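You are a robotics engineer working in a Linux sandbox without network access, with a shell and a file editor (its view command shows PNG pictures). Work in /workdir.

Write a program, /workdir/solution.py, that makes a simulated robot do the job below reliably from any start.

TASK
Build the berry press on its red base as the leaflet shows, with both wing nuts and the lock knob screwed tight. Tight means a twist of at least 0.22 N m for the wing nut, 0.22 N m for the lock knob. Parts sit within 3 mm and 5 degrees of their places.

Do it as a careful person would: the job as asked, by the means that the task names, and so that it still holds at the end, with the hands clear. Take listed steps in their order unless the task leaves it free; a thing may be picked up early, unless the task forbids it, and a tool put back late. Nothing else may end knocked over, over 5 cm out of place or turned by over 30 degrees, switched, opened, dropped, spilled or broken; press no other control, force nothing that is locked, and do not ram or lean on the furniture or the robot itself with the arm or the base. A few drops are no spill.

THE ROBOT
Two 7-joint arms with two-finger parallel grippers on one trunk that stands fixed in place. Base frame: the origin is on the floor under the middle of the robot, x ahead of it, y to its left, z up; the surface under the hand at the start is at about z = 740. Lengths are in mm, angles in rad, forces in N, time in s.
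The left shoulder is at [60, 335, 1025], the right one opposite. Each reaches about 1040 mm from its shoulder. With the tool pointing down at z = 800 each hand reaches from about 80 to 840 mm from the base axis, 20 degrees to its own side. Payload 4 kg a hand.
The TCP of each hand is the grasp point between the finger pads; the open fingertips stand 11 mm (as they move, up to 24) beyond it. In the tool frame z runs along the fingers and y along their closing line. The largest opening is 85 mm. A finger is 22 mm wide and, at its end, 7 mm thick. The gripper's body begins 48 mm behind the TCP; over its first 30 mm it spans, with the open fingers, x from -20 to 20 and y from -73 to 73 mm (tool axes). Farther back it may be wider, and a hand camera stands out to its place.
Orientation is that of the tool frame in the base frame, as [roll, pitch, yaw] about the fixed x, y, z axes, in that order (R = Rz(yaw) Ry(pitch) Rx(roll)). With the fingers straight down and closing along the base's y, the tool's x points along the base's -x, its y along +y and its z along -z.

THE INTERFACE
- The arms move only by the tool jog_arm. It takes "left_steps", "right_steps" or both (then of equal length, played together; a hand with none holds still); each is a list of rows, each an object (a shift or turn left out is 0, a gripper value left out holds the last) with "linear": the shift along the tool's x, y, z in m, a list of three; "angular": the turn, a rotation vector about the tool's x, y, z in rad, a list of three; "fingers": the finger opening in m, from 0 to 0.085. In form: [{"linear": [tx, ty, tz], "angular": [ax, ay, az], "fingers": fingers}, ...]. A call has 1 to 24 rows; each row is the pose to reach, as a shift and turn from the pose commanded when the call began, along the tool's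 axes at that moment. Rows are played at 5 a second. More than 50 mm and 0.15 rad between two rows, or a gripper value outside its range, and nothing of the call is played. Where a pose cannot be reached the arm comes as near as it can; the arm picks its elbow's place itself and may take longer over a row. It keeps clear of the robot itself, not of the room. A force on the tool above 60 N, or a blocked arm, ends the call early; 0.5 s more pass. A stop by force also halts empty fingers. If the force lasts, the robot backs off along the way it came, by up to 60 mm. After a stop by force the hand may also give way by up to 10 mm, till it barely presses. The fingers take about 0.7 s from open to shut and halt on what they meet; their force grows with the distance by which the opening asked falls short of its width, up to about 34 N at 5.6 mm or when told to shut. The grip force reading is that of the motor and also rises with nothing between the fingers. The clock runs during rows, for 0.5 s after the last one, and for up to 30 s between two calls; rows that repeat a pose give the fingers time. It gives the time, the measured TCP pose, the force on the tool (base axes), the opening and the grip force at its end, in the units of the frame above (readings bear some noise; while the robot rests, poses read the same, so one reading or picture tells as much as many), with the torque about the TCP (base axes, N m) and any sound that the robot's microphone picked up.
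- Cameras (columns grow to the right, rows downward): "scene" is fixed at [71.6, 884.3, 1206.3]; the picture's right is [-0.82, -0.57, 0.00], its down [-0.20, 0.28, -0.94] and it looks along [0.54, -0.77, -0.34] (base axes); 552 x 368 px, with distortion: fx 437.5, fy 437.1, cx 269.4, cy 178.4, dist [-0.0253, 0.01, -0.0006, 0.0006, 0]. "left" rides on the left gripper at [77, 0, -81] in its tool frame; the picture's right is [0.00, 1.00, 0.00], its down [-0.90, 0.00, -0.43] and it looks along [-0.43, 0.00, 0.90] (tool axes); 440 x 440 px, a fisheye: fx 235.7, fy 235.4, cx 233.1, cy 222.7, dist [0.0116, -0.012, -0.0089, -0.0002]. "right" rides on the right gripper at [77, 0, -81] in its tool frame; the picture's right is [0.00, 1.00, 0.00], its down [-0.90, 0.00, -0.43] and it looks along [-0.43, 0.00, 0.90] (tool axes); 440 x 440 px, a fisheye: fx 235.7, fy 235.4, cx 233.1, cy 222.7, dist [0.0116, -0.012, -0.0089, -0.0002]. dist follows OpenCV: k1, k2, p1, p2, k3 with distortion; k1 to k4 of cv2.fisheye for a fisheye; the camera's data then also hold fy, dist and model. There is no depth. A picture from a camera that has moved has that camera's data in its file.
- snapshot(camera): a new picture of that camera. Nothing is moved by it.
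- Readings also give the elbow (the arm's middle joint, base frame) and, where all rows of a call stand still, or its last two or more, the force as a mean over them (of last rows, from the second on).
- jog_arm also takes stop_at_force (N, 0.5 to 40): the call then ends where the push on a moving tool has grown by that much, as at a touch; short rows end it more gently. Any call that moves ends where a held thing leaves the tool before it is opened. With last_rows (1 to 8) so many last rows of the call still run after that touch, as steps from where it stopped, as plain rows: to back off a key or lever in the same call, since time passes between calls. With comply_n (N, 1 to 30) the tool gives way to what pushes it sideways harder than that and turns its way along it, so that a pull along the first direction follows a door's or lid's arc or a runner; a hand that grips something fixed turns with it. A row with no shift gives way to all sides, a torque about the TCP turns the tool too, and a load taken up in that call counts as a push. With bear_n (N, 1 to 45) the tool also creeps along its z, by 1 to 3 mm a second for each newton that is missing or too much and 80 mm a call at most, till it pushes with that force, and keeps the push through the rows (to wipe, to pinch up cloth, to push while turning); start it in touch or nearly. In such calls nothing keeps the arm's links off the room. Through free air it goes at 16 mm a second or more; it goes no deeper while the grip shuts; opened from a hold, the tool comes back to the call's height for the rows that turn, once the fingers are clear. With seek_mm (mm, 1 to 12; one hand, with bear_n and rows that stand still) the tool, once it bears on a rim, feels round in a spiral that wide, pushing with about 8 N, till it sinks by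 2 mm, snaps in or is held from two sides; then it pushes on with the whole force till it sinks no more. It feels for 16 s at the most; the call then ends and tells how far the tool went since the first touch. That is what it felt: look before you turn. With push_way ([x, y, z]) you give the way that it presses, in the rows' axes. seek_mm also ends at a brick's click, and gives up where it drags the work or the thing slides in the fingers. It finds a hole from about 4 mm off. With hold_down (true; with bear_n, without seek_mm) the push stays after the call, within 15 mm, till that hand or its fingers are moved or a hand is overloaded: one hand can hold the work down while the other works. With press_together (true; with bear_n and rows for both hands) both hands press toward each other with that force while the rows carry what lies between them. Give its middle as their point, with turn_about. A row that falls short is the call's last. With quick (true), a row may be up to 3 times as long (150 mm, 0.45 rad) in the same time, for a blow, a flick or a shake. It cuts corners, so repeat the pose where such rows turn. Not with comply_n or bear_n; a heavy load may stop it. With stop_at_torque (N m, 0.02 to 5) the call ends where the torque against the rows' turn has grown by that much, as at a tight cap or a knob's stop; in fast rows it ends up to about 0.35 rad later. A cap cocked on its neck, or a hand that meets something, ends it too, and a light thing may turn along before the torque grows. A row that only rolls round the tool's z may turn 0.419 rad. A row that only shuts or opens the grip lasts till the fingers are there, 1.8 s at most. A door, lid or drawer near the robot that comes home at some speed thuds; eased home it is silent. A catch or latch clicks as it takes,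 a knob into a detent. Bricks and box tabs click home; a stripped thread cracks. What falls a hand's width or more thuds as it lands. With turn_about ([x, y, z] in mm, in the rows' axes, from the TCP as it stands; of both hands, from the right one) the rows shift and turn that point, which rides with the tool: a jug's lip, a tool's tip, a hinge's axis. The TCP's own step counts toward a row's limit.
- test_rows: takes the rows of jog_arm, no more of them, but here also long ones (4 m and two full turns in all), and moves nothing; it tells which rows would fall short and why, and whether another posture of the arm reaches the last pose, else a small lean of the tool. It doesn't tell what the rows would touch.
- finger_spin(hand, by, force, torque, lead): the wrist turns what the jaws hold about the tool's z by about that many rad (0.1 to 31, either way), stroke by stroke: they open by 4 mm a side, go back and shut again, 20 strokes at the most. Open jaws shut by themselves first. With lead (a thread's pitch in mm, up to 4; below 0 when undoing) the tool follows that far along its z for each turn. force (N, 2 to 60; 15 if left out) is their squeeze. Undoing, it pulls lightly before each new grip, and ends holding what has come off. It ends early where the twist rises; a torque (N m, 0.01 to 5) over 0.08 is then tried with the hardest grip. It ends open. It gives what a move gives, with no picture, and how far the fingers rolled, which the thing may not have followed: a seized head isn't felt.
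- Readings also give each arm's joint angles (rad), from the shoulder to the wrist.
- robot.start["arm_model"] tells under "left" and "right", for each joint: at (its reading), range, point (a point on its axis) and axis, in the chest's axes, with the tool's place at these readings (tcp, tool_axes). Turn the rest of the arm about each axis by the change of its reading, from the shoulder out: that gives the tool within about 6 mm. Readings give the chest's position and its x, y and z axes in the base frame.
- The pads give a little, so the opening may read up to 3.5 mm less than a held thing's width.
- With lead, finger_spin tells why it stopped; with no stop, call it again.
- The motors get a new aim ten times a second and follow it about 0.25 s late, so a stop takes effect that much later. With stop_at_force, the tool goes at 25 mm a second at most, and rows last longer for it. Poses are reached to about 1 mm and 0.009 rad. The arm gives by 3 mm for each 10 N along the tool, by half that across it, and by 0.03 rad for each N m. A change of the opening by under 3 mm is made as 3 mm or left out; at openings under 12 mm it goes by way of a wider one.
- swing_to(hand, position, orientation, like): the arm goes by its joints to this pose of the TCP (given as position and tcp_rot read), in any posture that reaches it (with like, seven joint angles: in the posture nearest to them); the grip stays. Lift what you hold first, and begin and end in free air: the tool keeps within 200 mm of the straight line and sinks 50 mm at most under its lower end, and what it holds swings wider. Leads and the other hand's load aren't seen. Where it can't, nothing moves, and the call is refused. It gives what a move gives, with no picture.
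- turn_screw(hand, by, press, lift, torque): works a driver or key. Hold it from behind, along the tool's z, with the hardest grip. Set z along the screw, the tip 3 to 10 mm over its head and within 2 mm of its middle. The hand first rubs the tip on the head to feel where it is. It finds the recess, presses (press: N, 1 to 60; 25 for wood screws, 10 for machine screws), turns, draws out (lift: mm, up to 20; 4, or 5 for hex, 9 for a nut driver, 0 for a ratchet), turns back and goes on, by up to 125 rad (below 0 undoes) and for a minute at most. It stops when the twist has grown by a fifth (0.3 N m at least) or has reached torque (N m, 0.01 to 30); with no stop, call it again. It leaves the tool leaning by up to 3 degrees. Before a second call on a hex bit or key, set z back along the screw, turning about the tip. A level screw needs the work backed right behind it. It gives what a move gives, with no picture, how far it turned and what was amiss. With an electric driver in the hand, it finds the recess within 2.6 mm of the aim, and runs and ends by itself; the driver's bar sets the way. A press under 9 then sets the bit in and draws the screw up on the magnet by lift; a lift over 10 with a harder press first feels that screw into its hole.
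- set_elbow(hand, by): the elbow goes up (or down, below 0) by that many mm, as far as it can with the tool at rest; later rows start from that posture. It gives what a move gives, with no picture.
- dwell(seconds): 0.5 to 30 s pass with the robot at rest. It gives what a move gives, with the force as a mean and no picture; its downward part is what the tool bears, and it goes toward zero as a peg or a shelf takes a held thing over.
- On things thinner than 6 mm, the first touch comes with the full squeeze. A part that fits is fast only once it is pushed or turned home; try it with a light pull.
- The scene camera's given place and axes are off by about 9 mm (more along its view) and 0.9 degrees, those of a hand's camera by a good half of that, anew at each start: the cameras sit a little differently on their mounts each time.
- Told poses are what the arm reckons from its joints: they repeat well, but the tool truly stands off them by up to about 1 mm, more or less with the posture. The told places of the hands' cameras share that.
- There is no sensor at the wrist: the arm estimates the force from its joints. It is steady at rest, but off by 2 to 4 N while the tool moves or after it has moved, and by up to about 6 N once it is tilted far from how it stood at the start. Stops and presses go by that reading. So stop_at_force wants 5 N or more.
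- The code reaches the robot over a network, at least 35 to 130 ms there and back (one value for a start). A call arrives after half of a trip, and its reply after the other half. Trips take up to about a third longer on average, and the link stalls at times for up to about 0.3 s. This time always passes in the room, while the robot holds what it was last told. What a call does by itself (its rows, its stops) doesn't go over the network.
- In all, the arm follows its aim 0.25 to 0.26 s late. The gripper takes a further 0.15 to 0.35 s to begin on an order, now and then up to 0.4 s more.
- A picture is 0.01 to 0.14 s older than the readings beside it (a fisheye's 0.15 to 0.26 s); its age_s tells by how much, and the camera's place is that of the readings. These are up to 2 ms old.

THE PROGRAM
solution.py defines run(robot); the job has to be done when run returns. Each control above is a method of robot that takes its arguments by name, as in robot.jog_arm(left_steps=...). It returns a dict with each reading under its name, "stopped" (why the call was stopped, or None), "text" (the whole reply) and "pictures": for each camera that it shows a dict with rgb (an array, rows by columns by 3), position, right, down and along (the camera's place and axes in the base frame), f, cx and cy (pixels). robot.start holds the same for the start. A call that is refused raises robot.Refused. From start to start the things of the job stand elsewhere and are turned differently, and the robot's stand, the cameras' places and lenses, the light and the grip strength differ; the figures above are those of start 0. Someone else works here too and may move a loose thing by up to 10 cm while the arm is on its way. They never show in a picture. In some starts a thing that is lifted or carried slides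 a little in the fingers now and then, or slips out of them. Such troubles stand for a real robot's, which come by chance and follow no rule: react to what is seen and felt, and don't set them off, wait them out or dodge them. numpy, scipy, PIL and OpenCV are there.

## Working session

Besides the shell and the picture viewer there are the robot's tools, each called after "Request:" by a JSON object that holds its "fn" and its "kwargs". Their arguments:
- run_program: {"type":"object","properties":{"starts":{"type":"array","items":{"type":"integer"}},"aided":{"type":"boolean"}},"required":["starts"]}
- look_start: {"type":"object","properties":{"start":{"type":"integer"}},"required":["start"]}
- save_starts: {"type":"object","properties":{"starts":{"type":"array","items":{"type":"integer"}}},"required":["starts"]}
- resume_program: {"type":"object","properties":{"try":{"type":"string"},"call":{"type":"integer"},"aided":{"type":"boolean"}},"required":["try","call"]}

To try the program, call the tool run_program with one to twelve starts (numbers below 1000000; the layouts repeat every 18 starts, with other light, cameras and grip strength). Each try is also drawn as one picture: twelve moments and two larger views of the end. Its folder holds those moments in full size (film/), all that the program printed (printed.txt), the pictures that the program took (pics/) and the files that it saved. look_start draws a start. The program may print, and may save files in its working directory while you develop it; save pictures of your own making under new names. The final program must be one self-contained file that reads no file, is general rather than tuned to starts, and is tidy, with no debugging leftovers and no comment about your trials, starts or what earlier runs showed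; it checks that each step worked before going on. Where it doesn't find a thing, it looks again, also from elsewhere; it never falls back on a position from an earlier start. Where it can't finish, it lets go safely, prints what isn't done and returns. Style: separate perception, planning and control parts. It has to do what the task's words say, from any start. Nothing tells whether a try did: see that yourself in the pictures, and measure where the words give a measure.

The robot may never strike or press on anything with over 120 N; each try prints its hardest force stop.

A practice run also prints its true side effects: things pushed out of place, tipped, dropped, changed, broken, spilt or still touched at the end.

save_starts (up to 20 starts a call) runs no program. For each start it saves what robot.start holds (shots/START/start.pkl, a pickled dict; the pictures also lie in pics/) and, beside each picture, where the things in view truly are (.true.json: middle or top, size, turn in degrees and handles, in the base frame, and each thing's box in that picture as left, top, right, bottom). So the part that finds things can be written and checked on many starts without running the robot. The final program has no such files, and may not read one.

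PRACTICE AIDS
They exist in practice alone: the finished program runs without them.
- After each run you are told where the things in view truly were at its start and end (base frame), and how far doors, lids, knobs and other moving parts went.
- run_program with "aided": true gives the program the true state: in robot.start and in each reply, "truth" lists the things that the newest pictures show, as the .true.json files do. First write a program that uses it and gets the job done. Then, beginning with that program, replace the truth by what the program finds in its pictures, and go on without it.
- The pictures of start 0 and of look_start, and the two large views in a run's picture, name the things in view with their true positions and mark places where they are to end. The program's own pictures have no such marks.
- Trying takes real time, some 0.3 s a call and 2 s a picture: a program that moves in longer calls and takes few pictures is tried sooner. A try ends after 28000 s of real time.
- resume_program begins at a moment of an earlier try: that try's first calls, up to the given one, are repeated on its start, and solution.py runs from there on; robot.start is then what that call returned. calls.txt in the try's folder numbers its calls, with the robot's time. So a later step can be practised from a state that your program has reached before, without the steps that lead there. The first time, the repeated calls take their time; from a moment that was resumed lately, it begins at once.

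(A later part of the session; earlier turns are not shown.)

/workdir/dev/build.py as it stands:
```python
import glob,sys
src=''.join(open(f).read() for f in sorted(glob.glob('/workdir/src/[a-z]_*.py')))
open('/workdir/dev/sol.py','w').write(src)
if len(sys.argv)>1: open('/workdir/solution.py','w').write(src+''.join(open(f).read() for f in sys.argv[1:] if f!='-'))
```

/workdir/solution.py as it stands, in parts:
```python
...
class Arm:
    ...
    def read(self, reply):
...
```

```bash
cd /workdir; cat src/d_planning.py | tail -n +421
```

```text
                ways = ways.cheapest_first()
        return ways

    def way_out(self, thing):
        """The shortest level slide (often none) after which a thing can be lifted, or None. Nothing gets under the rest."""
        rests = [other for other in self.things if other.kind is REST]
        skin = carry(thing.pose, thing.kind.skin)
        sunk = min(self.gap(skin[None] + Z * 3, 0.0, [thing])[0], 0)
        slides = [heading(angle) * far for far in (20, 40, 65, 95, 130) for angle in np.arange(16) * np.pi / 8]
        for slide in [np.zeros(3)] + slides:
            shifts = np.vstack([np.linspace(0, 1, 7)[1:, None] * slide + Z * 3, slide + Z * np.array([[8], [14], [22], [32], [45], [60]])])
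            gaps = self.gap(skin + shifts[:, None], 0.0, [thing] if slide.any() else [thing, *rests])
            if gaps.min() > max(sunk, -2) - 1.5 and (not slide.any() or gaps[6:].min() > 3):
                return slide
        return None

    def spots(self, kind, near, drop=0):
        """Free places on the table, or a little over it, where a thing can be let go for a new grasp; their costs,
        and the rise from there."""
        grid = carry(self.table.pose, lattice(np.arange(-300, 200, 25), np.arange(-500, 501, 25), [0]))
        free = np.min([thing.gap(grid + Z * z, 0.0, 250) for thing in self.things for z in (4, 45)], axis=0)
        edge = carry(inverse(self.table.pose), grid)[:, 0] + TABLE_HALF[0]
        extent = max(norm(kind.corners[:, :2]).max(), 0.7 * kind.radius)
        far = np.min([norm((grid - arm.chain.shoulder)[:, :2]) for arm in self.arms], axis=0)
        costs = 2 * ramp(free - extent, 100, 15) + 2 * ramp(far, 540, 740) + 2 * ramp(far, 420, 300) \
            + ramp(edge - extent, 70, 20) + norm(grid - near) / 500
        costs[(free < extent + 15) | (edge < extent + 20)] = np.inf
        places, prices = [], []
        for _ in range(7):
            spot, cost = grid[costs.argmin()], costs.min()
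            costs[norm(grid - spot) < 110] = np.inf
            for rest in kind.rests:
                for yaw in np.arange(1 if kind.round and abs(rest[2, 2]) > 0.99 else 12) * np.pi / 6:
                    places.append(pose(spot + Z * drop, Z * yaw) @ rest)
                    prices.append(cost + 2.5 * np.arccos(rest[2, 2]) ** 2)
        return np.array(places), np.array(prices), LIFT

    def best_pick(self, thing, places, costs, rise):
        """The best way to take a thing so that it can be put at one of the places, or None."""
        kind, slide, best = thing.kind, self.way_out(thing), None
        for shallower in (0, 2, 4) if slide is not None else ():
            if best and best.cost < min(costs) + 3 + shallower:
                break
            grasps = grasps_of(kind).drawn_back(shallower)
            picks = self.ways(kind, thing.pose[None], [norm(slide) / 20], grasps, LIFT, self.arms, [thing], slide)
            order = list(dict.fromkeys(picks.grasp))
            for batch in (order[first:first + 16] for first in range(0, len(order), 16)):
                some = picks[np.isin(picks.grasp, batch)]
                if best and best.cost < some.cost[0] + min(costs) + 1:
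                    break
                arms = [arm for arm in self.arms if arm in some.arm]
                puts = self.ways(kind, places, costs, grasps.only(batch), rise, arms, [thing], margin=2.5)
                match = (some.grasp[:, None] == np.array(batch)[puts.grasp]) & (some.arm[:, None] == puts.arm)
                some.cost = some.cost + np.where(match, puts.cost, np.inf).min(1, initial=np.inf)
                some = some.cheapest_first()
                if some and (not best or some.cost[0] < best.cost):
                    best = some[0]
                    best.thing, best.moves = thing, np.array([pose(3 * Z), pose(slide + 3 * Z)])
        return best

    def covered(self, thing, poses):
        """The share of a thing that would meet something if it were lifted from each of some poses."""
        skin = carry(poses, thing.kind.skin[::len(thing.kind.skin) // 50 + 1])
        return (self.gap(skin[:, :, None] + lattice([0], [0], [10, 21, 32, 43, 54]), 0.0, [thing], 5) < 4.5).mean(1)

    def wriggle(self, thing, tool, width):
        """Small moves over the table that work a held thing free till it can be lifted; None if none are found."""
        skin, balls = carry(thing.pose, thing.kind.skin), gripper_balls(width)
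        points, radii = np.vstack([skin, carry(tool, balls[:, :3])]), np.r_[np.zeros(len(skin)), balls[:, 3]]
        least = min(self.gap(points[None] + 3 * Z, radii, [thing])[0] - 0.5, 1.5)
        steps = [step for step in itertools.product((-1, 0, 1), repeat=4) if 0 < norm(step) < 1.5]
        trails = {(0, 0, 0, 0): [pose(3 * Z)]}
        front = list(trails)
        for _ in range(25):
            cells = []
            for cell, step in itertools.product(front, steps):
                x, y, z, spin = there = tuple(np.add(cell, step))
                if there not in trails and 0 <= z <= 3:
                    trails[there] = trails[cell] + [shifted(turned(np.eye(4), 0.09 * spin * Z, tool[:3, 3]), [7 * x, 7 * y, 3 + 5 * z])]
                    cells.append(there)
            moves = np.reshape([trails[cell][-1] for cell in cells], (-1, 4, 4))
            gaps = self.gap(carry(moves, points), radii, [thing], 5)
            free = np.nonzero(gaps > least)[0]
            if not len(free):
                break
            covered = self.covered(thing, moves[free] @ thing.pose)
            order = np.argsort(covered + 0.1 * ramp(gaps[free], 5, 0))
            front = [cells[k] for k in free[order[:14]]]
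            lift = shifted(np.array([moves[free[order[0]]] @ tool] * 3), lattice([0], [0], [20, 40, LIFT]))
            if covered[order[0]] == 0 and self.hand_gap(lift, width, [thing]).min() > 1:
                return np.array(trails[front[0]])
        return None

    def best_pull(self, thing):
        """The best way to take a thing that lies under others and has no straight way out, or None."""
        if not self.covered(thing, thing.pose[None])[0]:
            return None
        picks = self.ways(thing.kind, thing.pose[None], [0], grasps_of(thing.kind).drawn_back(1), LIFT, self.arms, [thing])
        for _ in range(4):
            if not picks or picks.cost[0] > HOPELESS:
                break
            pick = picks[0]
            pick.thing, pick.moves = thing, self.wriggle(thing, pick.tool, pick.width)
            if pick.moves is not None and pick.arm.chain.track(pick.posture, pick.moves @ pick.tool) is not None:
                return pick
            picks = picks[norm(carry(picks.tool, [[0, 0, -100]])[:, 0] - carry(pick.tool, -100 * Z)) > 25]
        return None

    def grasp_costs(self, thing, poses, slide=np.zeros(3)):
        """What the easiest of a sample of grasps would cost with the thing at each of some poses; HOPELESS where none is free."""
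        grasps = grasps_of(thing.kind).drawn_back(1.5)
        sample = np.random.RandomState(0).permutation(len(grasps.poses))[:480 // len(turns_of(thing.kind))]
        skins = carry(poses, thing.kind.skin) + slide
        lifts = np.min([self.gap(skins + Z * up, 0.0, [thing]) for up in (12, 25, 45)], axis=0) > 0
        costs = np.full(len(poses), HOPELESS)
        if lifts.any():
            ways = self.ways(thing.kind, poses[lifts], np.zeros(len(poses)), grasps.only(sample), LIFT, self.arms, [thing], slide)
            np.minimum.at(costs, np.nonzero(lifts)[0][ways.place], ways.cost)
        return costs

    def hemmed_in(self, thing, base):
        """Whether a part that lies near the base could not be taken once the parts before it are in."""
        if norm((thing.middle - base.pose[:3, 3])[:2]) > 250:
            return False
        later = copy.copy(self)
        earlier = [kind for kind in (STAVE, HOOP, CROSSBAR) if kind is STAVE or PARTS.index(kind) < PARTS.index(thing.kind)]
        later.things = [other for other in self.things if other.kind not in PARTS]
        later.things += [Thing(kind, seat) for kind in earlier for seat in seats_of(kind, base)]
        slide = later.way_out(thing)
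        return slide is None or later.grasp_costs(thing, thing.pose[None], slide)[0] == HOPELESS

    def inset(self, points):
        """How far points lie within the table's edges."""
        return (TABLE_HALF - abs(carry(inverse(self.table.pose), points)[..., :2])).min(-1)

    def awkward(self, thing, T):
        """How badly a thing would lie at this pose: far off, hemmed in, covered, near the table's edge, or where it was pushed from."""
        skin, middle = carry(T, thing.kind.skin[::4]), carry(T, thing.kind.middle)
        far = min(norm((middle - arm.chain.shoulder)[:2]) for arm in self.arms)
        edge = self.inset(skin).min()
        hemmed = sum(ramp(other.gap(skin, 0.0, 90).mean(), 90, 0) * min(other.kind.high[2] / 100, 1) for other in self.without(thing))
        again = sum(ramp(norm(middle - spot), 40, 10) for spot in self.shoved_from)
        return 4 * ramp(far, 600, 900) + 3 * hemmed + 8 * self.covered(thing, T[None])[0] + 4 * ramp(edge, 70, 10) + 2 * again

    def shoves(self, thing):
        """Pushes along the table that meet nothing and keep off its edges: (price, contact, slide, fingers' opening, the thing's pose afterwards)."""
        skin, runs = carry(thing.pose, thing.kind.skin) - thing.middle, np.arange(10, 121, 10)
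        sunk = min(self.gap(skin[None] + thing.middle + 3 * Z, 0.0, [thing])[0], 0)
        inset = min(self.inset(skin + thing.middle).min() - 1, 25)
        for way in circle(1, 0, 16):
            side = np.cross(Z, way)
            broad = np.ptp(skin @ side)
            for offset in (0, 0.33 * broad, -0.33 * broad)[:3 if broad > 60 and not (thing.kind.round and abs(thing.pose[2, 2]) > 0.9) else 1]:
                rears = [(skin @ way)[abs(skin @ side - offset - shift) < 7].min(initial=0) for shift in (-7, 7)]
                contact = thing.middle * [1, 1, 0] + side * offset + way * min(rears)
                poses = pushed(thing, contact, way, runs)
                skins = carry(poses, thing.kind.skin)
                free = (self.gap(skins + 3 * Z, 0.0, [thing]) > sunk - 1.5) & (self.inset(skins).min(1) > inset)
                ends = np.arange(np.cumprod(free).sum())[:0:-2]
                if len(ends):
                    costs = ndimage.convolve1d(self.grasp_costs(thing, poses[ends]), [0.2, 0.6, 0.2])
                    prices = costs + [self.awkward(thing, T) for T in poses[ends]] + runs[ends] / 120 + np.ptp(rears) / 10
                    end = ends[prices.argmin()]
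                    opening = 0 if offset or broad < 35 else 14 if broad < 80 else 40
                    yield prices.min(), contact, way * runs[end], opening, poses[end]

    def best_shove(self, thing):
        """The best way to push a thing along the table with the fingertips to where it is easier to take, or None."""
        best = None
        for price, contact, slide, opening, end in sorted(self.shoves(thing), key=lambda shove: shove[0]):
            if best and best.cost < price + 1:
                break
            slide = slide + 8 * unit(slide)
            ways = self.free(self.behind(thing, contact, unit(slide), opening), LIFT, self.arms, [thing], slide)
            if ways and (not best or ways.cost[0] / 2 + price < best.cost):
                best = ways[0]
                best.cost, best.thing, best.moves, best.end = best.cost / 2 + price, thing, pose(slide)[None], end
        return best

    def behind(self, thing, contact, way, opening):
        """Ways to put the fingertips on the table just behind the spot at which a thing is to be pushed."""
        tools = np.array([aimed(Z * 0, out * np.sin(tilt) - Z * np.cos(tilt), out * flip) for out in circle(1, 0, 12)
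                          for tilt in (0.01, 0.35, 0.6, 0.85) for flip in (1, -1)])
        balls, rows = gripper_balls(opening), []
        tools = backed(tools, fingertip(opening))
        tools = shifted(tools, Z * (TABLE_Z + 2.5 - (carry(tools, balls[:, :3])[..., 2] - balls[:, 3]).min(1))[:, None])
        left = np.ones(len(tools), bool)
        for gap in (13, 19, 26, 34):
            there = shifted(tools, contact - way * gap)
            points = np.concatenate([carry(backed(there, back), balls[:, :3]) for back in (0, 15)], 1)
            clear = thing.gap(points.reshape(-1, 3), np.tile(balls[:, 3], 2 * len(tools)), 5).reshape(len(tools), -1).min(1) > 3
            rows += [(T, gap / 30 + abs(T[:3, 1] @ way) * (opening > 0) + 1 + T[2, 2]) for T in there[clear & left]]
            left &= ~clear
        return Ways(tool=np.reshape([T for T, _ in rows], (-1, 4, 4)), cost=np.array([cost for _, cost in rows]),
                    width=np.full(len(rows), opening), opening=np.full(len(rows), opening))

    def best_twist(self, thing, centre, twist):
        """The most upright way to have the fingers round a nut or knob in which the hand can go through its strokes.
        The tool's axis passes through the centre."""
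        rows = [(aimed(centre, out * np.sin(tilt) - Z * np.cos(tilt), out) @ pose(Z * (depth - fingertip(twist.opening)), Z * roll),
                 8 * tilt + (twist.depths[0] - depth) / 4)
                for out in circle(1, 0, 16) for tilt in np.radians(np.arange(0, 31, 3)) for roll in twist.rolls for depth in twist.depths]
        tools, costs = map(np.array, zip(*rows))
        widths = np.full(len(rows), twist.opening)
        ways = self.free(Ways(tool=tools, cost=costs, width=widths, opening=widths), 10, self.arms, [thing])
        ways.cost = ways.cost + 0.5 * ways.posture[:, 6] ** 2
        ways = ways.cheapest_first()
        for way in (ways[k] for k in range(len(ways))):
            path = twist.rehearsal(way.tool, centre)
            if way.arm.chain.stretch(path).max() < LONGEST_REACH - 5 and self.hand_gap(path, twist.opening, [thing]).min() > 2:
                postures = way.arm.chain.track(way.posture, path)
                if postures is not None and way.arm.chain.slack(postures) > 0.25:
                    return way
        return None

    def lack(self, arm, tools, height):
        """How far hand and load are short of a height over the table."""
        low = carry(tools, np.vstack([gripper_balls(85)[::7, :3], arm.load_points]))[..., 2].min(1)
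        return np.maximum(TABLE_Z + height - low, 0)

    def hoisted(self, arm, tools, height):
        """The poses raised to a height, and drawn in where that is out of reach."""
        tools = shifted(tools, Z * self.lack(arm, tools, height)[:, None])
        wrist = backed(tools, WRIST_TO_TCP)[:, :3, 3] - arm.chain.shoulder
        over = norm(wrist[:, :2]) - np.sqrt(np.maximum(LONGEST_REACH ** 2 - wrist[:, 2] ** 2, 0))
        return shifted(tools, -unit(wrist * [1, 1, 0]) * np.maximum(over, 0)[:, None])

    def vias(self, arm, posture, height, fold, tuck):
        """Postures from the arm's own to another; between them it is tucked in by a share, and raised to a height."""
        vias = np.linspace(arm.posture, posture, 4)
        vias[:, 1:4] += tuck * (self.homes[arm][1][1:4] - vias[:, 1:4])
        for _ in range(2):
            tools = arm.chain.forward(vias)[0]
            angle = self.lack(arm, tools, height) / norm((tools[:, :3, 3] - arm.chain.shoulder)[:, :2])
            vias = vias + np.outer(angle, [0, -1 - fold, 0, fold, 0, 0, 0])
        return np.vstack([arm.posture, np.clip(vias, arm.chain.low + 0.1, arm.chain.high - 0.1), posture])

    def risk(self, arm, path, width):
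        """A price, in rows, for how near hand and load come to anything on a path."""
        tools = stepped([arm.pose, *path], STEP / 2, TURN / 2)
        tools = np.concatenate([[arm.pose], tools])
        gaps, beyond = self.hand_gap(tools, width, cap=30), 0
        if arm.load:
            load = carry(tools, arm.load_points)
            gaps = np.minimum(gaps, self.gap(load, 0.0, cap=30))
            beyond = (abs(carry(inverse(self.table.pose), load.mean(1))[:, :2]) > TABLE_HALF - 30).any(1).sum()
        needed = [min(gaps[end], 4) - 1.5 + 6 * ramp(norm((tools - tools[end])[:, :3, 3]), 30, 130) for end in (0, -1)]
        if (gaps < np.minimum(*needed)).any():
            return np.inf
        return 6 * (ramp(gaps, 30, 0) ** 2).sum() + beyond

    def arm_is_free(self, arm, postures, tools):
        gaps = self.arm_gap(arm, postures, tools)
        return gaps.min() > min(gaps[0] - 8, 0)

    def follows(self, arm, posture, tools):
        """The postures of the arm along a path, or None where it would fall short or strike something."""
        postures = arm.chain.track(posture, np.array(tools))
        return postures if postures is not None and self.arm_is_free(arm, postures, np.array(tools)) else None

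    def route(self, arm, goal, posture, onward, width):
        """A free way to the goal from which the arm can follow the onward poses; None if there is none.
        It is a path to jog or, where that ends in a poor posture, stops (pose, posture) to swing through."""
        chain, onward = arm.chain, stepped([goal, *onward], STEP, TURN) if len(onward) else []
        options, strains = (part[0] for part in chain.postures(goal[None]))
        posture = options[(norm(options - posture) + np.where(np.isfinite(strains), 0, 1)).argmin()]
        for _ in range(4):
            posture = chain.nearer(posture, goal, 0.7)[0]
        arc = chain.arc([arm.posture, posture], arm.pose, goal)[1]
        lines = [[arm.pose, *self.hoisted(arm, arc, height), goal] for height in TRAVEL_HEIGHTS]
        path, drift = self.best_jog(arm, lines + [[arm.pose, goal]] * int(norm(turn_between(arm.pose, goal)) < 1), posture, onward, width)
        if drift < 170:
            return path, []
        swings = [self.vias(arm, posture, height, fold, 0) for height in TRAVEL_HEIGHTS for fold in (0, 0.7)]
        swings += [self.vias(arm, posture, height, 0.7, tuck) for height in TRAVEL_HEIGHTS[3::2] for tuck in (0.5, 1)]
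        other, drift = self.best_jog(arm, [chain.arc(vias, arm.pose, goal)[1] for vias in swings], posture, onward, width)
        if drift < 170:
            return other, []
        jog = next(((path, []) for path in (path, other) if path is not None), None)
        if self.follows(arm, posture, [goal, *onward]) is not None:
            for batch in itertools.chain([swings], () if jog else self.detours(arm, posture)):
                prices = [self.swing_price(arm, vias, goal, width) for vias in batch]
                if np.isfinite(min(prices)):
                    vias = batch[np.argmin(prices)]
                    vias = vias[1:-1][(norm(np.diff(vias, axis=0)) > 0.05)[:-1]]
                    return [], [*zip(chain.forward(vias)[0], vias), (goal, posture)]
        return jog

    def swing_price(self, arm, vias, goal, width):
        postures, tools = arm.chain.arc(vias, arm.pose, goal)
        return len(tools) + self.risk(arm, tools, width) if self.arm_is_free(arm, postures, tools) else np.inf

    def detours(self, arm, posture):
        """Batches of ever wider ways round to a posture, each through two random postures that are well in the open."""
        chain, random = arm.chain, np.random.RandomState(len(self.failures))
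        for spread in (0.25, 0.4, 0.55, 0.7, 0.9):
            stops = []
            for shares in ((0, 0.4), (0.6, 1)):
                tries = arm.posture + random.uniform(*shares, (300, 1)) * (posture - arm.posture) + spread * random.randn(300, 7)
                tries = np.clip(tries, chain.low + 0.25, chain.high - 0.15)
                tools = chain.forward(tries)[0]
                room = np.minimum(self.arm_gap(arm, tries, tools), self.hand_gap(tools, 85, cap=60)) - self.lack(arm, tools, 150) / 3
                stops.append(tries[np.argsort(-room, kind='stable')[:50]])
            yield [np.array([arm.posture, *pair, posture]) for pair in zip(*stops)]

    def way_to_the_open(self, arm, width):
        """A path to jog toward the free air before the arm's shoulder, from where routes are easier; None if there is none."""
        down = turned(arm.pose, unit(np.cross(arm.pose[:3, 2], -Z)) * np.arccos(np.clip(-arm.pose[2, 2], -1, 1)), arm.pose[:3, 3])
        for share, righted in ((1, 1), (1, 0.5), (1, 0), (0.5, 0.5), (0.5, 0), (0.25, 0)):
            goal = shifted(blend(arm.pose, down, righted), share * (arm.chain.shoulder + [380, 0, 90] - arm.pose[:3, 3]))
            lines = [[arm.pose, shifted(arm.pose, Z * up), goal] for up in (0, 80, 160)]
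            path = self.best_jog(arm, lines, arm.posture, [], width)[0]
            if path is not None:
                return path
        return None

    def best_jog(self, arm, lines, posture, onward, width):
        """The cheapest of the lines that the arm can follow, and how far its elbow ends from where the posture has it."""
        paths = [stepped(line, STEP, TURN) for line in lines]
        prices = [len(path) + self.risk(arm, path, width) for path in paths]
        for k in np.argsort(prices)[:min(np.isfinite(prices).sum(), 3)]:
            postures = self.follows(arm, arm.posture, [arm.pose, *paths[k], *onward])
            if postures is not None:
                there, wanted = arm.chain.elbows(np.array([postures[len(paths[k])], posture]))
                cramped = arm.chain.slack(postures[len(paths[k]):]) < min(arm.chain.slack(posture) - 0.1, 0.15)
                return paths[k], norm(there - wanted) * (len(paths[k]) > 5) + 200 * cramped
        return None, np.inf

    def vantage(self, arms, eyes, aims, costs, width=85):
        """The best way to bring a hand's camera to one of the eyes, looking along its aim; or None."""
        rolls = [heading(k * np.pi / 4 + 0.01) for k in range(8)]
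        tools = np.array([aimed(eye, aim, roll) for eye, aim in zip(eyes, aims) for roll in rolls]) @ inverse(CAMERA)
        best = None
        for arm in arms:
            posture, strain = self.reachable(arm, tools)
            effort = 0.25 * abs(posture - arm.posture)[:, 4:].max(1) + arm.parked
            ways = Ways(tool=tools, posture=posture, eye=np.repeat(eyes, len(rolls), 0), arm=np.full(len(tools), arm),
                        cost=np.repeat(costs, len(rolls)) + strain + effort).cheapest_first()[:60]
            if len(ways):
                ways = ways[self.hand_gap(ways.tool, width, cap=20) > 15]
            if len(ways) and (best is None or ways.cost[0] < best.cost):
                best = ways[0]
        return best

    def overhead(self, arms, eye):
        """A way to look down from the eye, or a little outward if that is out of reach."""
        out = unit((eye - min((arm.chain.shoulder for arm in arms), key=lambda shoulder: norm(shoulder - eye))) * [1, 1, 0])
        slants = np.array([-0.1, 0.05, 0.2, 0.35, 0.5])
        return self.vantage(arms, [eye] * len(slants), out * slants[:, None] - Z, 4 * abs(slants))

    def viewpoint(self, arms, target, distance, used, skip=(), width=85):
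        """A way to look at a target from a side that differs from the eyes used so far."""
        sides = np.vstack([circle(np.sin(slant), np.cos(slant), 8, slant) for slant in (0.25, 0.6, 0.95)])
        eyes = target + distance * sides
        spots = target + circle(12, 3, 6)
        hidden = [np.mean([thing.hides(spots, eye) for thing in self.without(*skip)], axis=1).max() for eye in eyes]
        known = sum(6 * ramp(norm(sides - unit(eye - target)), 0.8, 0.3) for eye in used)
        return self.vantage(arms, eyes, -sides, 8 * np.array(hidden) + known, width)
```

```bash
cd /workdir; cat src/e_control.py
```

```text
# ======================================================================================
# Control: the arms, their travel through the room, and looking around
# ======================================================================================

class Mishap(Exception):
    """A step went wrong; it can be tried again."""


class Load:
    """A thing in a hand: its pose in the tool frame, the width that is held and the opening that frees it."""

    def __init__(self, kind, held, width, opening):
        self.kind, self.held, self.width, self.opening = kind, held, width, opening

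    @property
    def grasp(self):
        return Grasps([inverse(self.held)], [self.width], [self.opening], [0.0])


class Arm:
    """One arm: its readings, its camera, and what it holds. Moves start from the measured pose."""

    def __init__(self, robot, side):
        self.robot, self.side, self.chain = robot, side, Chain(robot.start, side)
        self.mount, self.gain = CAMERA, np.ones(3)
        self.load, self.parked = None, False
        self.read(robot.start)

    def read(self, reply):
        def reading(name):
            return np.array(reply[f'{self.side}_{name}'], float)

        self.pose = pose(reading('position'), Rotation.from_euler('xyz', reading('tcp_rot')).as_matrix())
        self.posture, self.width = reading('joint angles'), float(reading('gripper_width'))
        self.force, self.moment = reading('contact_force'), reading('moment')
        self.stopped = reply.get('stopped')

    @property
    def load_points(self):
        if not self.load:
            return np.zeros((0, 3))
        skin = self.load.kind.skin
        return carry(self.load.held, skin[::len(skin) // 200 + 1])

    @property
    def carried(self):
        return Thing(self.load.kind, self.pose @ self.load.held)

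    @property
    def holds(self):
        return bool(self.load) and self.width > 0.4 * self.load.width

    def jog(self, moves, fingers=None, **options):
        """One call of rows, given as poses in the tool frame; tells whether it ran to its end."""
        rows = [{'linear': (T[:3, 3] / 1000).tolist(), 'angular': turn_between(np.eye(4), T).tolist()} for T in moves]
        for row in rows if fingers is not None else ():
            row['fingers'] = float(min(fingers, 85)) / 1000
        try:
            self.read(self.robot.jog_arm(**{f'{self.side}_steps': rows}, **options))
        except self.robot.Refused as refusal:
            raise Mishap(f'the move was refused ({refusal})') from None
        return not self.stopped

    def play(self, path, fingers=None, **options):
        """Jog through the poses; tells whether the hand got to the last one."""
        for part in np.array_split(path, (len(path) + 23) // 24) if len(path) else ():
            if not self.jog(inverse(self.pose) @ part, fingers, **options):
                return False
            if norm((self.pose - part[-1])[:3, 3]) > 6.5:
                return False
        return True

    def go(self, goal, step=STEP, **options):
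        return self.play(stepped([self.pose, goal], step, TURN), **options)

    def roll(self, angle, step=ROLL, **options):
        """Turn the hand about its fingers' axis."""
        angles = np.linspace(0, angle, int(abs(angle) / step) + 2)[1:]
        return self.jog([pose(turn=Z * a) for a in angles], **options)

    def grip(self, width):
        for _ in range(3):
            before = self.width
            self.jog([np.eye(4)] * 2, width)
            if abs(self.width - width) < 2 or abs(self.width - before) < 1:
                break

    def seek(self, radius):
        """Press the load down and feel round for the hole that it belongs in."""
        self.jog([np.eye(4)] * 3, bear_n=8, seek_mm=radius, push_way=(-Z @ self.pose[:3, :3]).tolist())

    def swing(self, goal, posture, halvings=3):
        """Go to a pose by the joints, in shorter legs where that is refused; tells whether the hand got there."""
        R = goal[:3, :3]
        angles = [np.arctan2(R[2, 1], R[2, 2]), np.arctan2(-R[2, 0], np.hypot(R[0, 0], R[1, 0])), np.arctan2(R[1, 0], R[0, 0])]
        try:
            self.read(self.robot.swing_to(hand=self.side, position=goal[:3, 3].tolist(), orientation=[float(a) for a in angles],
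                                          like=posture.tolist()))
        except self.robot.Refused as refusal:
            self.stopped, half = str(refusal), (self.posture + posture) / 2
            legs = (self.chain.forward(half[None])[0][0], half), (goal, posture)
            return halvings > 0 and all(self.swing(*leg, halvings - 1) for leg in legs)
        return not self.stopped

    def rest(self, seconds=0.5):
        self.read(self.robot.dwell(seconds=seconds))

    def picture(self):
        self.rest()
        return self.robot.snapshot(camera=self.side)['pictures'][self.side]

    def view_of(self, picture, tool, width):
        view = View(picture, camera_pose(picture, tool, self.mount), [(round(width), tool)])
        view.gain = self.gain
        return view

    def look(self):
        return self.view_of(self.picture(), self.pose, self.width)


class Crew:
    """Both arms; one works while the other is parked."""

    def __init__(self, robot):
        self.arms = [Arm(robot, side) for side in SIDES]
        self.room = Room(guess_table(robot.start['pictures'].values()), self.arms)

    def travel(self, arm, goal, posture, onward=(), fingers=None):
        for other in self.arms:
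            if other is not arm:
                self.park(other)
        arm.parked = False
        self.follow(arm, goal, posture, onward, fingers)

    def follow(self, arm, goal, posture, onward=(), fingers=None):
        width = round(max(arm.width, fingers or 0))
        route = self.room.route(arm, goal, posture, onward, width)
        path = self.room.way_to_the_open(arm, width) if route is None else None
        if path is not None and arm.play(path):
            route = self.room.route(arm, goal, posture, onward, width)
        if route is None or not (arm.play(route[0], fingers) and all(arm.swing(*stop) for stop in route[1])):
            if not arm.load or route is None or arm.holds:
                self.room.failures.append(onward[0] if len(onward) else goal)
            raise Mishap('no free route' if route is None else f'halted on the way ({arm.stopped})')
        if fingers is not None and abs(arm.width - fingers) > 2:
            arm.grip(fingers)

    def park(self, arm):
        if not arm.parked:
            self.follow(arm, *self.room.homes[arm])
            arm.parked = True


class Lookout:
    """Takes the hands' cameras where they are needed and keeps the room's things up to date."""

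    STATIONS = [(-190, 450), (60, 450), (60, 225), (-190, 225), (-190, 0), (60, 0),
                (60, -225), (-190, -225), (-190, -430), (60, -430)]

    def __init__(self, crew):
        self.crew, self.room, self.arms = crew, crew.room, crew.arms
        self.fixed, self.doubted, self.rounds = [], [], 0

    @property
    def missing(self):
        present = [thing.kind for thing in self.room.things] + [arm.load.kind for arm in self.arms if arm.load]
        return {kind: count - present.count(kind) for kind, count in STOCK.items() if count > present.count(kind)}

    def visit(self, way):
        """Go to a vantage and take a picture there; nothing if that fails."""
        if way is None:
            return []
        try:
            self.crew.travel(way.arm, way.tool, way.posture, fingers=85)
        except Mishap:
            return []
        return [(way.arm, way.arm.picture(), way.arm.pose)]

    def tour(self, stations):
        """Pictures from over the stations; each arm takes those that are nearer to it."""
        eyes = carry(self.room.table.pose, stations)
        nearest = np.argmin([norm(eyes - arm.chain.shoulder) for arm in self.arms], axis=0)
        shots = []
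        for k, arm in enumerate(self.arms):
            for eye in eyes[nearest == k]:
                shots += self.visit(self.room.overhead([arm], eye))
        return shots

    def views_of(self, shots):
        views = [arm.view_of(picture, tool, 85) for arm, picture, tool in shots]
        for view in views:
            view.balance(self.room.table.pose)
        return views

    def first_survey(self):
        """Find the cameras' places on the hands, the table, and all that is on it."""
        room = self.room
        room.floor = TABLE_Z + 235
        shots = self.tour([(*station, 365) for station in self.STATIONS])
        for arm in self.arms[::-1]:
            middle = np.clip(carry(inverse(room.table.pose), arm.chain.shoulder + 450 * X)[:2], [-200, -300], [-100, 300])
            for shift in lattice([-50, 50], [0, -110, 110], [380]):
                if sum(shot[0] is arm for shot in shots) < 7:
                    shots += self.visit(room.overhead([arm], carry(room.table.pose, np.r_[middle, 0] + shift)))
            arm.mount = calibrate_mount([picture for owner, picture, _ in shots if owner is arm])
        room.floor = TABLE_Z
        room.table.fit(self.views_of(shots), [20, 20, 0.01, 1e-4, 1e-4, 0.05], widths=(8, 6, 4, 3, 2, 1))
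        views = self.views_of(shots)
        for arm in self.arms:
            arm.gain = np.median([view.gain for view, shot in zip(views, shots) if shot[0] is arm], axis=0)
        room.things = [find_leaflet(views, room.table)]
        self.search_table(views)
        self.search_hiders(set(self.missing) - {REST})
        for bar in [thing for thing in room.things if thing.kind is CROSSBAR and REST in self.missing]:
            room.things += find_rest(bar, views, room.table, room.things)

    def search_table(self, views):
        self.search(views, self.room.table.pose @ pose([-70, 0, 0]), TABLE_HALF + [-45, 25], 3.0)

    def search(self, views, window, half, cell):
        """Check the loose things in a window against new views, then look there for what is missing."""
        room = self.room
        for thing in room.without(*self.fixed):
            if thing.kind in PARTS and (abs(carry(inverse(window), thing.middle)[:2]) < half).all():
                fresh = best_fit(thing.kind, thing.pose, views, room.without(thing))
                room.things = room.without(thing) + [fresh] * int(fresh.score > least_score(fresh))
        phantoms = [thing for thing in self.doubted if sum(norm(thing.middle - other.middle) < 12 for other in self.doubted) > 2]
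        room.things += find_things(views, window, half, cell, self.missing, room.table, room.things + phantoms)
        for thing in room.without(*self.fixed):
            settle(thing, room.without(thing))

    def around(self, target, distance, count, skip=()):
        """Views of a spot from several sides."""
        shots, eyes = [], []
        for _ in range(count):
            way = self.room.viewpoint(self.arms, target, distance, eyes, skip)
            eyes += [way.eye] if way else []
            shots += self.visit(way)
        return self.views_of(shots)

    def search_near(self, spot):
        spot = np.r_[spot[:2], TABLE_Z]
        views = self.around(spot, 320, 3)
        if views:
            self.search(views, pose(spot), np.array([150, 150]), 2.0)

    def search_everywhere(self, kind):
        """Look for a missing thing: all over the table, then closely round the things that may hide it."""
        self.rounds += 1
        shift = 45 * heading(2.4 * self.rounds) + 380 * Z
        self.search_table(self.views_of(self.tour([shift + [x, y, 0] for x, y in self.STATIONS])))
        self.search_hiders({kind})

    def search_hiders(self, kinds):
        for kind in (BASE, RACK, HOOP, CROSSBAR, SLEEVE, PLUNGER):
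            for hider in [thing for thing in self.room.without(*self.fixed) if thing.kind is kind and kinds & set(self.missing)]:
                self.search_near(hider.middle)
```

```bash
sleep 420; cat /tmp/dry.out /tmp/a /tmp/b | cut -c1-700
```

```text
0 shots 10 survey 40s total 671s cpu 53 swings 15 short 0 stave:l52/w36/c0.1>38 stave:l20/w36/c0.4>70 stave:l20/w36/c-0.4>20 stave:l64/w36/c2.3>30 stave:l38/w36/c3.0>52 stave:l38/w36/c3.9>52 stave:l10/w36/c4.2/moves2:20>80T stave:l10/w12/c-0.3>10 SHOVEtave[823. 217.][-81. -34.]t20 stave:l20/w36/c3.7>70T stave:l20/w36/c1.9>20 hoop:l0/w19/c0.2>0 leeve:r12/w5/c1.4>12 unger:r24/w31/c-0.2>24 ssbar:r12/w10/c-0.4>12 g nut:r0/w44/c3.5>90 TWl0 g nut:r0/w44/c5.2>90 TWr3 andle:r24/w23/c1.1>24  knob:l24/w29/c1.1>24 TWl12
1 shots 9 survey 36s total 674s cpu 55 swings 8 short 0 stave:r52/w36/c-0.9>38 stave:l19/w36/c2.3>70 stave:l20/w36/c2.4>70 stave:l30/w36/c2.5>60 stave:l38/w36/c3.2>52 stave:r38/w36/c3.6>52 stave:l20/w36/c4.3>70T stave:r20/w12/c-2.3>20 stave:l20/w36/c4.0>70T stave:l30/w12/c0.5>30 hoop:l0/w19/c0.2>0 leeve:r12/w5/c0.6>12 unger:r24/w31/c-0.2>24 ssbar:r25/w10/c-0.1>24 g nut:r0/w44/c3.5>90 TWl15 g nut:r0/w44/c4.1>90 TWr0 andle:r12/w23/c0.6>12  knob:l24/w29/c1.2>24 TWl12
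2 shots 10 survey 40s total 710s cpu 61 swings 24 short 0 stave:r20/w36/c0.4>70 stave:r20/w36/c2.3>70 stave:r30/w36/c3.0>60 stave:l30/w36/c2.7>60 stave:l30/w36/c3.4>60 stave:l38/w36/c3.6>52 stave:l20/w36/c3.4>70T stave:l10/w12/c-0.4>10 SHOVEtave[831. 390.][-128.    0.]t34 stave:l30/w36/c3.5>60T stave:l20/w36/c1.8>20 hoop:l0/w19/c0.2>0 leeve:r12/w5/c0.4>12 unger:r12/w31/c-0.6>12 ssbar:r15/w10/c-0.3>12 g nut:r0/w44/c3.4>90 TWl0 g nut:r0/w44/c4.1>90 TWr3 andle:r24/w23/c0.5>24  knob:l12/w29/c1.0>12 TWl9
3 shots 10 survey 37s total 762s cpu 107 swings 28 short 0 stave:r30/w36/c5.1>60T stave:r10/w36/c0.8/moves5:40>10T SHOVEtave[659. 135.][-28.   0.]t20 stave:l0/w36/c-2.3>0 stave:l55/w36/c0.1>38 stave:r30/w36/c1.3>60 stave:l30/w36/c1.4/moves2:40>60 stave:l20/w36/c3.0>70 stave:l38/w36/c3.9>52 stave:l30/w36/c3.4>60T stave:l10/w12/c0.0>10 stave:r20/w36/c4.0>70T stave:l20/w36/c2.6>20 hoop:l0/w19/c0.2>0 leeve:r24/w5/c3.3>24 unger:r12/w31/c-0.7>12 ssbar:r12/w10/c-0.7>12 g nut:r0/w44/c3.0>90 TWr0 g nut:r0/w44/c3.5>90 TWl3 andle:r12/w23/c0.9>12  knob:l24/w29/c1.2>24 TWr9
5 shots 10 survey 38s total 728s cpu 67 swings 13 short 0 stave:l10/w36/c5.9>80T stave:r20/w36/c1.0>70 stave:l0/w36/c-0.1>0 stave:l30/w36/c1.9>60 stave:l28/w36/c2.8>52 stave:l20/w36/c3.2>70T stave:l20/w36/c-2.8>20 stave:l52/w36/c4.1>38 stave:l20/w36/c4.0>70T stave:r0/w12/c0.0>0 stave:l20/w36/c4.0>70T stave:l10/w12/c-0.4>10 hoop:l0/w19/c0.2>0 leeve:r0/w5/c1.2>0 unger:r0/w31/c-0.9>0 ssbar:r12/w10/c-0.7>12 g nut:r0/w44/c3.5>90 TWr12 g nut:r0/w44/c3.5>90 TWr0 andle:r12/w23/c-1.3>12  knob:l12/w29/c1.1>12 TWr3
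6 shots 10 survey 36s total 679s cpu 48 swings 9 short 0 stave:l20/w36/c0.3>20 stave:l3/w36/c1.6>70 stave:l44/w36/c1.6>38 stave:l30/w36/c3.2>60 stave:r38/w36/c3.4>52 stave:l38/w36/c4.1>52T stave:l20/w12/c0.3>20 stave:r43/w36/c5.7>38T stave:l30/w12/c1.3>30 stave:l31/w36/c4.9>60T stave:l30/w12/c1.2>30 hoop:l12/w19/c0.6>12 leeve:r12/w5/c1.3>12 unger:r12/w31/c-0.6>12 ssbar:r3/w10/c-0.0>12 g nut:r0/w44/c3.5>90 TWr21 g nut:r0/w44/c3.8>90 TWr0 andle:r12/w23/c0.4>12  knob:r24/w29/c0.7>24 TWr12
9 shots 10 survey 39s total 652s cpu 83 swings 5 short 0 stave:r30/w36/c0.2>60 stave:l60/w36/c1.7>30 stave:l10/w36/c-0.3>10 stave:l20/w36/c3.0>70 stave:l38/w36/c2.9>52 stave:r38/w36/c3.3>52 stave:l52/w36/c4.2>38T stave:l10/w12/c-0.0>10 stave:l22/w36/c4.7>70T stave:l40/w12/c1.1>40 hoop:l0/w19/c0.2>0 leeve:l24/w5/c2.6>24 unger:r24/w31/c0.5>24 ssbar:l12/w10/c0.8>12 g nut:r0/w44/c1.3>90 TWl21 g nut:l0/w44/c3.5>90 TWl0 andle:l12/w23/c0.5>12  knob:l24/w29/c0.6>24 TWl12
10 shots 9 survey 35s total 656s cpu 64 swings 14 short 0 stave:r30/w36/c-0.1>60 stave:r40/w12/c0.5>40 stave:r20/w36/c2.0>70 stave:r52/w36/c3.1>38 stave:r38/w36/c3.5>52 stave:r10/w36/c4.1>80T stave:r0/w12/c-4.2>0 stave:r33/w36/c4.9>60T stave:r0/w12/c-4.2>0 SHOVEtave[ 907. -381.][  0. 108.]t49 stave:r30/w36/c3.5>60T stave:r10/w36/c-3.8>10 hoop:r0/w19/c0.2>0 leeve:r0/w5/c-0.2>0 unger:r0/w31/c-0.8>0 ssbar:r10/w24/c4.3>80 g nut:r0/w44/c3.5>90 TWr0 g nut:r0/w44/c3.6>90 TWr0 andle:r0/w23/c-1.1>0  knob:r12/w29/c0.0>12 TWr0
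11 shots 10 survey 36s total 700s cpu 64 swings 4 short 0 stave:l30/w36/c1.1>60 stave:l35/w36/c0.5>30 stave:l30/w36/c2.2>60 stave:r30/w36/c2.7>60 stave:r30/w36/c2.6>60 stave:l20/w36/c4.0>70T stave:r10/w12/c0.4>10 stave:l20/w36/c5.0>70T stave:r20/w12/c0.2>20 stave:l26/w36/c5.1>70T stave:l30/w12/c0.7>30 hoop:r0/w19/c0.8>0 leeve:r12/w5/c0.8>12 unger:r12/w31/c-0.6>12 ssbar:r12/w10/c-0.2>12 g nut:r0/w44/c1.3>90 TWr6 g nut:r0/w44/c3.4>90 TWl12 andle:r36/w23/c0.3>36  knob:l36/w29/c1.9>36 TWr12
12 shots 10 survey 38s total 737s cpu 60 swings 28 short 0 stave:l0/w36/c1.0/moves8:31>0T stave:l20/w36/c-0.0>70 stave:l33/w36/c1.8>52 stave:l30/w36/c2.7>60 stave:l20/w36/c4.1>70 stave:l10/w36/c4.7>90T stave:l20/w36/c-0.4>20 stave:l38/w36/c3.3>52 stave:l54/w36/c5.2>38T stave:l20/w12/c-0.0>20 SHOVEtave[850. 501.][-128.    0.]t34 stave:l30/w36/c3.4>60T stave:l30/w12/c1.2>30 hoop:l0/w19/c0.2>0 leeve:l12/w5/c-0.0>12 unger:l24/w31/c-0.8>24 ssbar:l24/w10/c0.9>24 g nut:l0/w44/c3.5>90 TWl21 g nut:r0/w44/c4.3>90 TWl0 andle:l12/w23/c0.2>12  knob:l24/w29/c0.6>24 TWl15
14 shots 10 survey 38s total 740s cpu 49 swings 20 short 0 g nut:r16/w44/c12.1>16T stave:r20/w36/c-0.7>70 stave:r30/w36/c0.5>60 stave:l0/w36/c1.6>90 stave:l20/w36/c2.6>70 stave:l30/w36/c3.0>60 stave:l38/w36/c3.9>52T stave:l20/w12/c0.0>20 stave:l30/w36/c3.6>60T stave:l20/w12/c0.5>20 stave:r38/w36/c8.2>52T stave:l30/w36/c2.8>30 hoop:l12/w19/c0.6>12 leeve:r0/w5/c-0.1>0 unger:r12/w31/c-0.5>12 ssbar:l10/w24/c4.8>80 g nut:r0/w44/c4.1>90 TWr0 g nut:r0/w44/c3.5>90 TWl6 andle:r12/w23/c2.1>12  knob:l24/w29/c1.2>24 TWr9
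15 shots 9 survey 35s total 662s cpu 43 swings 19 short 0 stave:l20/w12/c-1.3>20 stave:l10/w36/c1.9/moves2:20>80 stave:l20/w36/c2.7>70 stave:l38/w36/c2.2>52 stave:l30/w36/c3.0>60 stave:l38/w36/c3.2>52 stave:l38/w36/c4.6>52T stave:l20/w12/c0.4>20 hoop:l0/w19/c0.2>0 leeve:r24/w5/c4.0>24 unger:r12/w31/c-0.6>12 ssbar:r14/w10/c-0.4>12 g nut:r0/w44/c3.4>90 TWl0 g nut:l16/w44/c9.8>16T g nut:l0/w44/c3.5>90 TWr3 andle:r0/w23/c5.5>0T andle:r24/w23/c1.3>24  knob:l12/w29/c0.9>12 TWl9
```

```bash
cd /workdir; sleep 60; tail -n 3 /tmp/dry.out | cut -c1-600;  grep -c STUCK /tmp/a /tmp/b; tail -n 2 /tmp/a | cut -c1-700; tail -n 2 /tmp/b | cut -c1-700; python3 dev/build.py dev/wrap.py; python3 -c "import ast;ast.parse(open('solution.py').read())"
```

```text
15 shots 9 survey 35s total 662s cpu 43 swings 19 short 0 stave:l20/w12/c-1.3>20 stave:l10/w36/c1.9/moves2:20>80 stave:l20/w36/c2.7>70 stave:l38/w36/c2.2>52 stave:l30/w36/c3.0>60 stave:l38/w36/c3.2>52 stave:l38/w36/c4.6>52T stave:l20/w12/c0.4>20 hoop:l0/w19/c0.2>0 leeve:r24/w5/c4.0>24 unger:r12/w31/c-0.6>12 ssbar:r14/w10/c-0.4>12 g nut:r0/w44/c3.4>90 TWl0 g nut:l16/w44/c9.8>16T g nut:l0/w44/c3.5>90 TWr3 andle:r0/w23/c5.5>0T andle:r24/w23/c1.3>24  knob:l12/w29/c0.9>12 TWl9
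16 shots 9 survey 31s total 741s cpu 72 swings 10 short 0 stave:l30/w36/c0.3>60 stave:l52/w36/c2.3>38 stave:l20/w36/c2.5>70 stave:l38/w36/c3.1>52 stave:l30/w36/c3.3>60T stave:l0/w12/c-0.9>0 stave:l20/w36/c3.8>70T stave:l10/w36/c-0.6>10 stave:l30/w36/c3.6>60T stave:l0/w12/c-0.7>0 stave:l30/w36/c3.4>60T stave:l0/w12/c-0.7>0 hoop:l0/w19/c0.2>0 leeve:l0/w5/c0.2>0 unger:l36/w31/c1.5>36 ssbar:l9/w10/c0.2>36 g nut:l16/w44/c12.7>16T g nut:l0/w44/c3.6>90 TWl0 SHOVE nut[865. 129.][-128.    0.]t34 g nut:l8/w44/c11.5>8T g nut:l0/w44/c3.6>90 TWl0 andle:l0/w23/c-0.1>0  knob:l12/w29/c0.0>12 TWl0
17 shots 10 survey 37s total 652s cpu 58 swings 9 short 0 stave:r30/w36/c-1.9>60 stave:l10/w36/c0.5>80 stave:l36/w36/c2.9>52 stave:l30/w36/c3.0>60 stave:l60/w36/c3.4>30 stave:l10/w36/c3.4>80T stave:r0/w12/c-0.1>0 stave:r38/w36/c3.1>52 stave:l20/w36/c4.2>70T stave:l0/w12/c-0.7>0 hoop:l0/w19/c0.0>0 leeve:r0/w5/c1.3>0 unger:r12/w31/c-0.5>12 ssbar:r0/w10/c-0.8>0 g nut:r0/w44/c4.2>90 TWr0 g nut:r0/w44/c5.9>90 TWl0 andle:r36/w23/c3.9>36  knob:l12/w29/c0.6>12 TWl3
/tmp/a:0
/tmp/b:0
7 shots 10 survey 45s total 705s cpu 48 swings 19 short 0 stave:r38/w36/c0.6>52 stave:l22/w36/c1.3>60 stave:l25/w36/c1.2>70 stave:l20/w12/c2.4>70 stave:r30/w36/c2.8>60 stave:r60/w36/c3.1>30 stave:l20/w36/c4.0>70T stave:l10/w12/c-0.6>10 stave:l30/w36/c3.5>60T stave:l20/w12/c0.3>20 hoop:l0/w19/c0.2>0 leeve:r12/w5/c1.6>12 unger:r12/w31/c-0.2>12 ssbar:r24/w10/c-0.1>24 g nut:r0/w44/c2.2>90 TWl0 g nut:r0/w44/c4.1>90 TWr3 SHOVEndle[ 814. -185.][-128.    0.]t20 andle:r24/w23/c1.3>24  knob:l12/w29/c0.7>12 TWl6
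8 shots 9 survey 37s total 675s cpu 39 swings 10 short 0 SHOVEtave[842. -83.][-48. -48.]t49 stave:l38/w36/c-0.6>52 stave:l10/w36/c-0.5>10 stave:l20/w36/c-0.1>20 stave:r20/w36/c2.6>70 stave:l30/w36/c2.9>60 stave:l20/w36/c3.2>70 stave:l30/w36/c3.4>60T stave:l10/w12/c0.1>10 stave:r20/w36/c5.2>70T stave:r20/w12/c-1.7>20 hoop:l0/w19/c0.8>0 leeve:l24/w5/c2.4>24 unger:r36/w31/c1.4>36 ssbar:r24/w10/c0.5>24 g nut:r0/w44/c3.4>90 TWl3 g nut:r0/w44/c4.1>90 TWr9 andle:l24/w23/c-0.5>24  knob:l24/w29/c0.6>24 TWl12
16 shots 9 survey 31s total 741s cpu 72 swings 10 short 0 stave:l30/w36/c0.3>60 stave:l52/w36/c2.3>38 stave:l20/w36/c2.5>70 stave:l38/w36/c3.1>52 stave:l30/w36/c3.3>60T stave:l0/w12/c-0.9>0 stave:l20/w36/c3.8>70T stave:l10/w36/c-0.6>10 stave:l30/w36/c3.6>60T stave:l0/w12/c-0.7>0 stave:l30/w36/c3.4>60T stave:l0/w12/c-0.7>0 hoop:l0/w19/c0.2>0 leeve:l0/w5/c0.2>0 unger:l36/w31/c1.5>36 ssbar:l9/w10/c0.2>36 g nut:l16/w44/c12.7>16T g nut:l0/w44/c3.6>90 TWl0 SHOVE nut[865. 129.][-128.    0.]t34 g nut:l8/w44/c11.5>8T g nut:l0/w44/c3.6>90 TWl0 andle:l0/w23/c-0.1>0  knob:l12/w29/c0.0>12 TWl0
17 shots 10 survey 37s total 652s cpu 58 swings 9 short 0 stave:r30/w36/c-1.9>60 stave:l10/w36/c0.5>80 stave:l36/w36/c2.9>52 stave:l30/w36/c3.0>60 stave:l60/w36/c3.4>30 stave:l10/w36/c3.4>80T stave:r0/w12/c-0.1>0 stave:r38/w36/c3.1>52 stave:l20/w36/c4.2>70T stave:l0/w12/c-0.7>0 hoop:l0/w19/c0.0>0 leeve:r0/w5/c1.3>0 unger:r12/w31/c-0.5>12 ssbar:r0/w10/c-0.8>0 g nut:r0/w44/c4.2>90 TWr0 g nut:r0/w44/c5.9>90 TWl0 andle:r36/w23/c3.9>36  knob:l12/w29/c0.6>12 TWl3
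```

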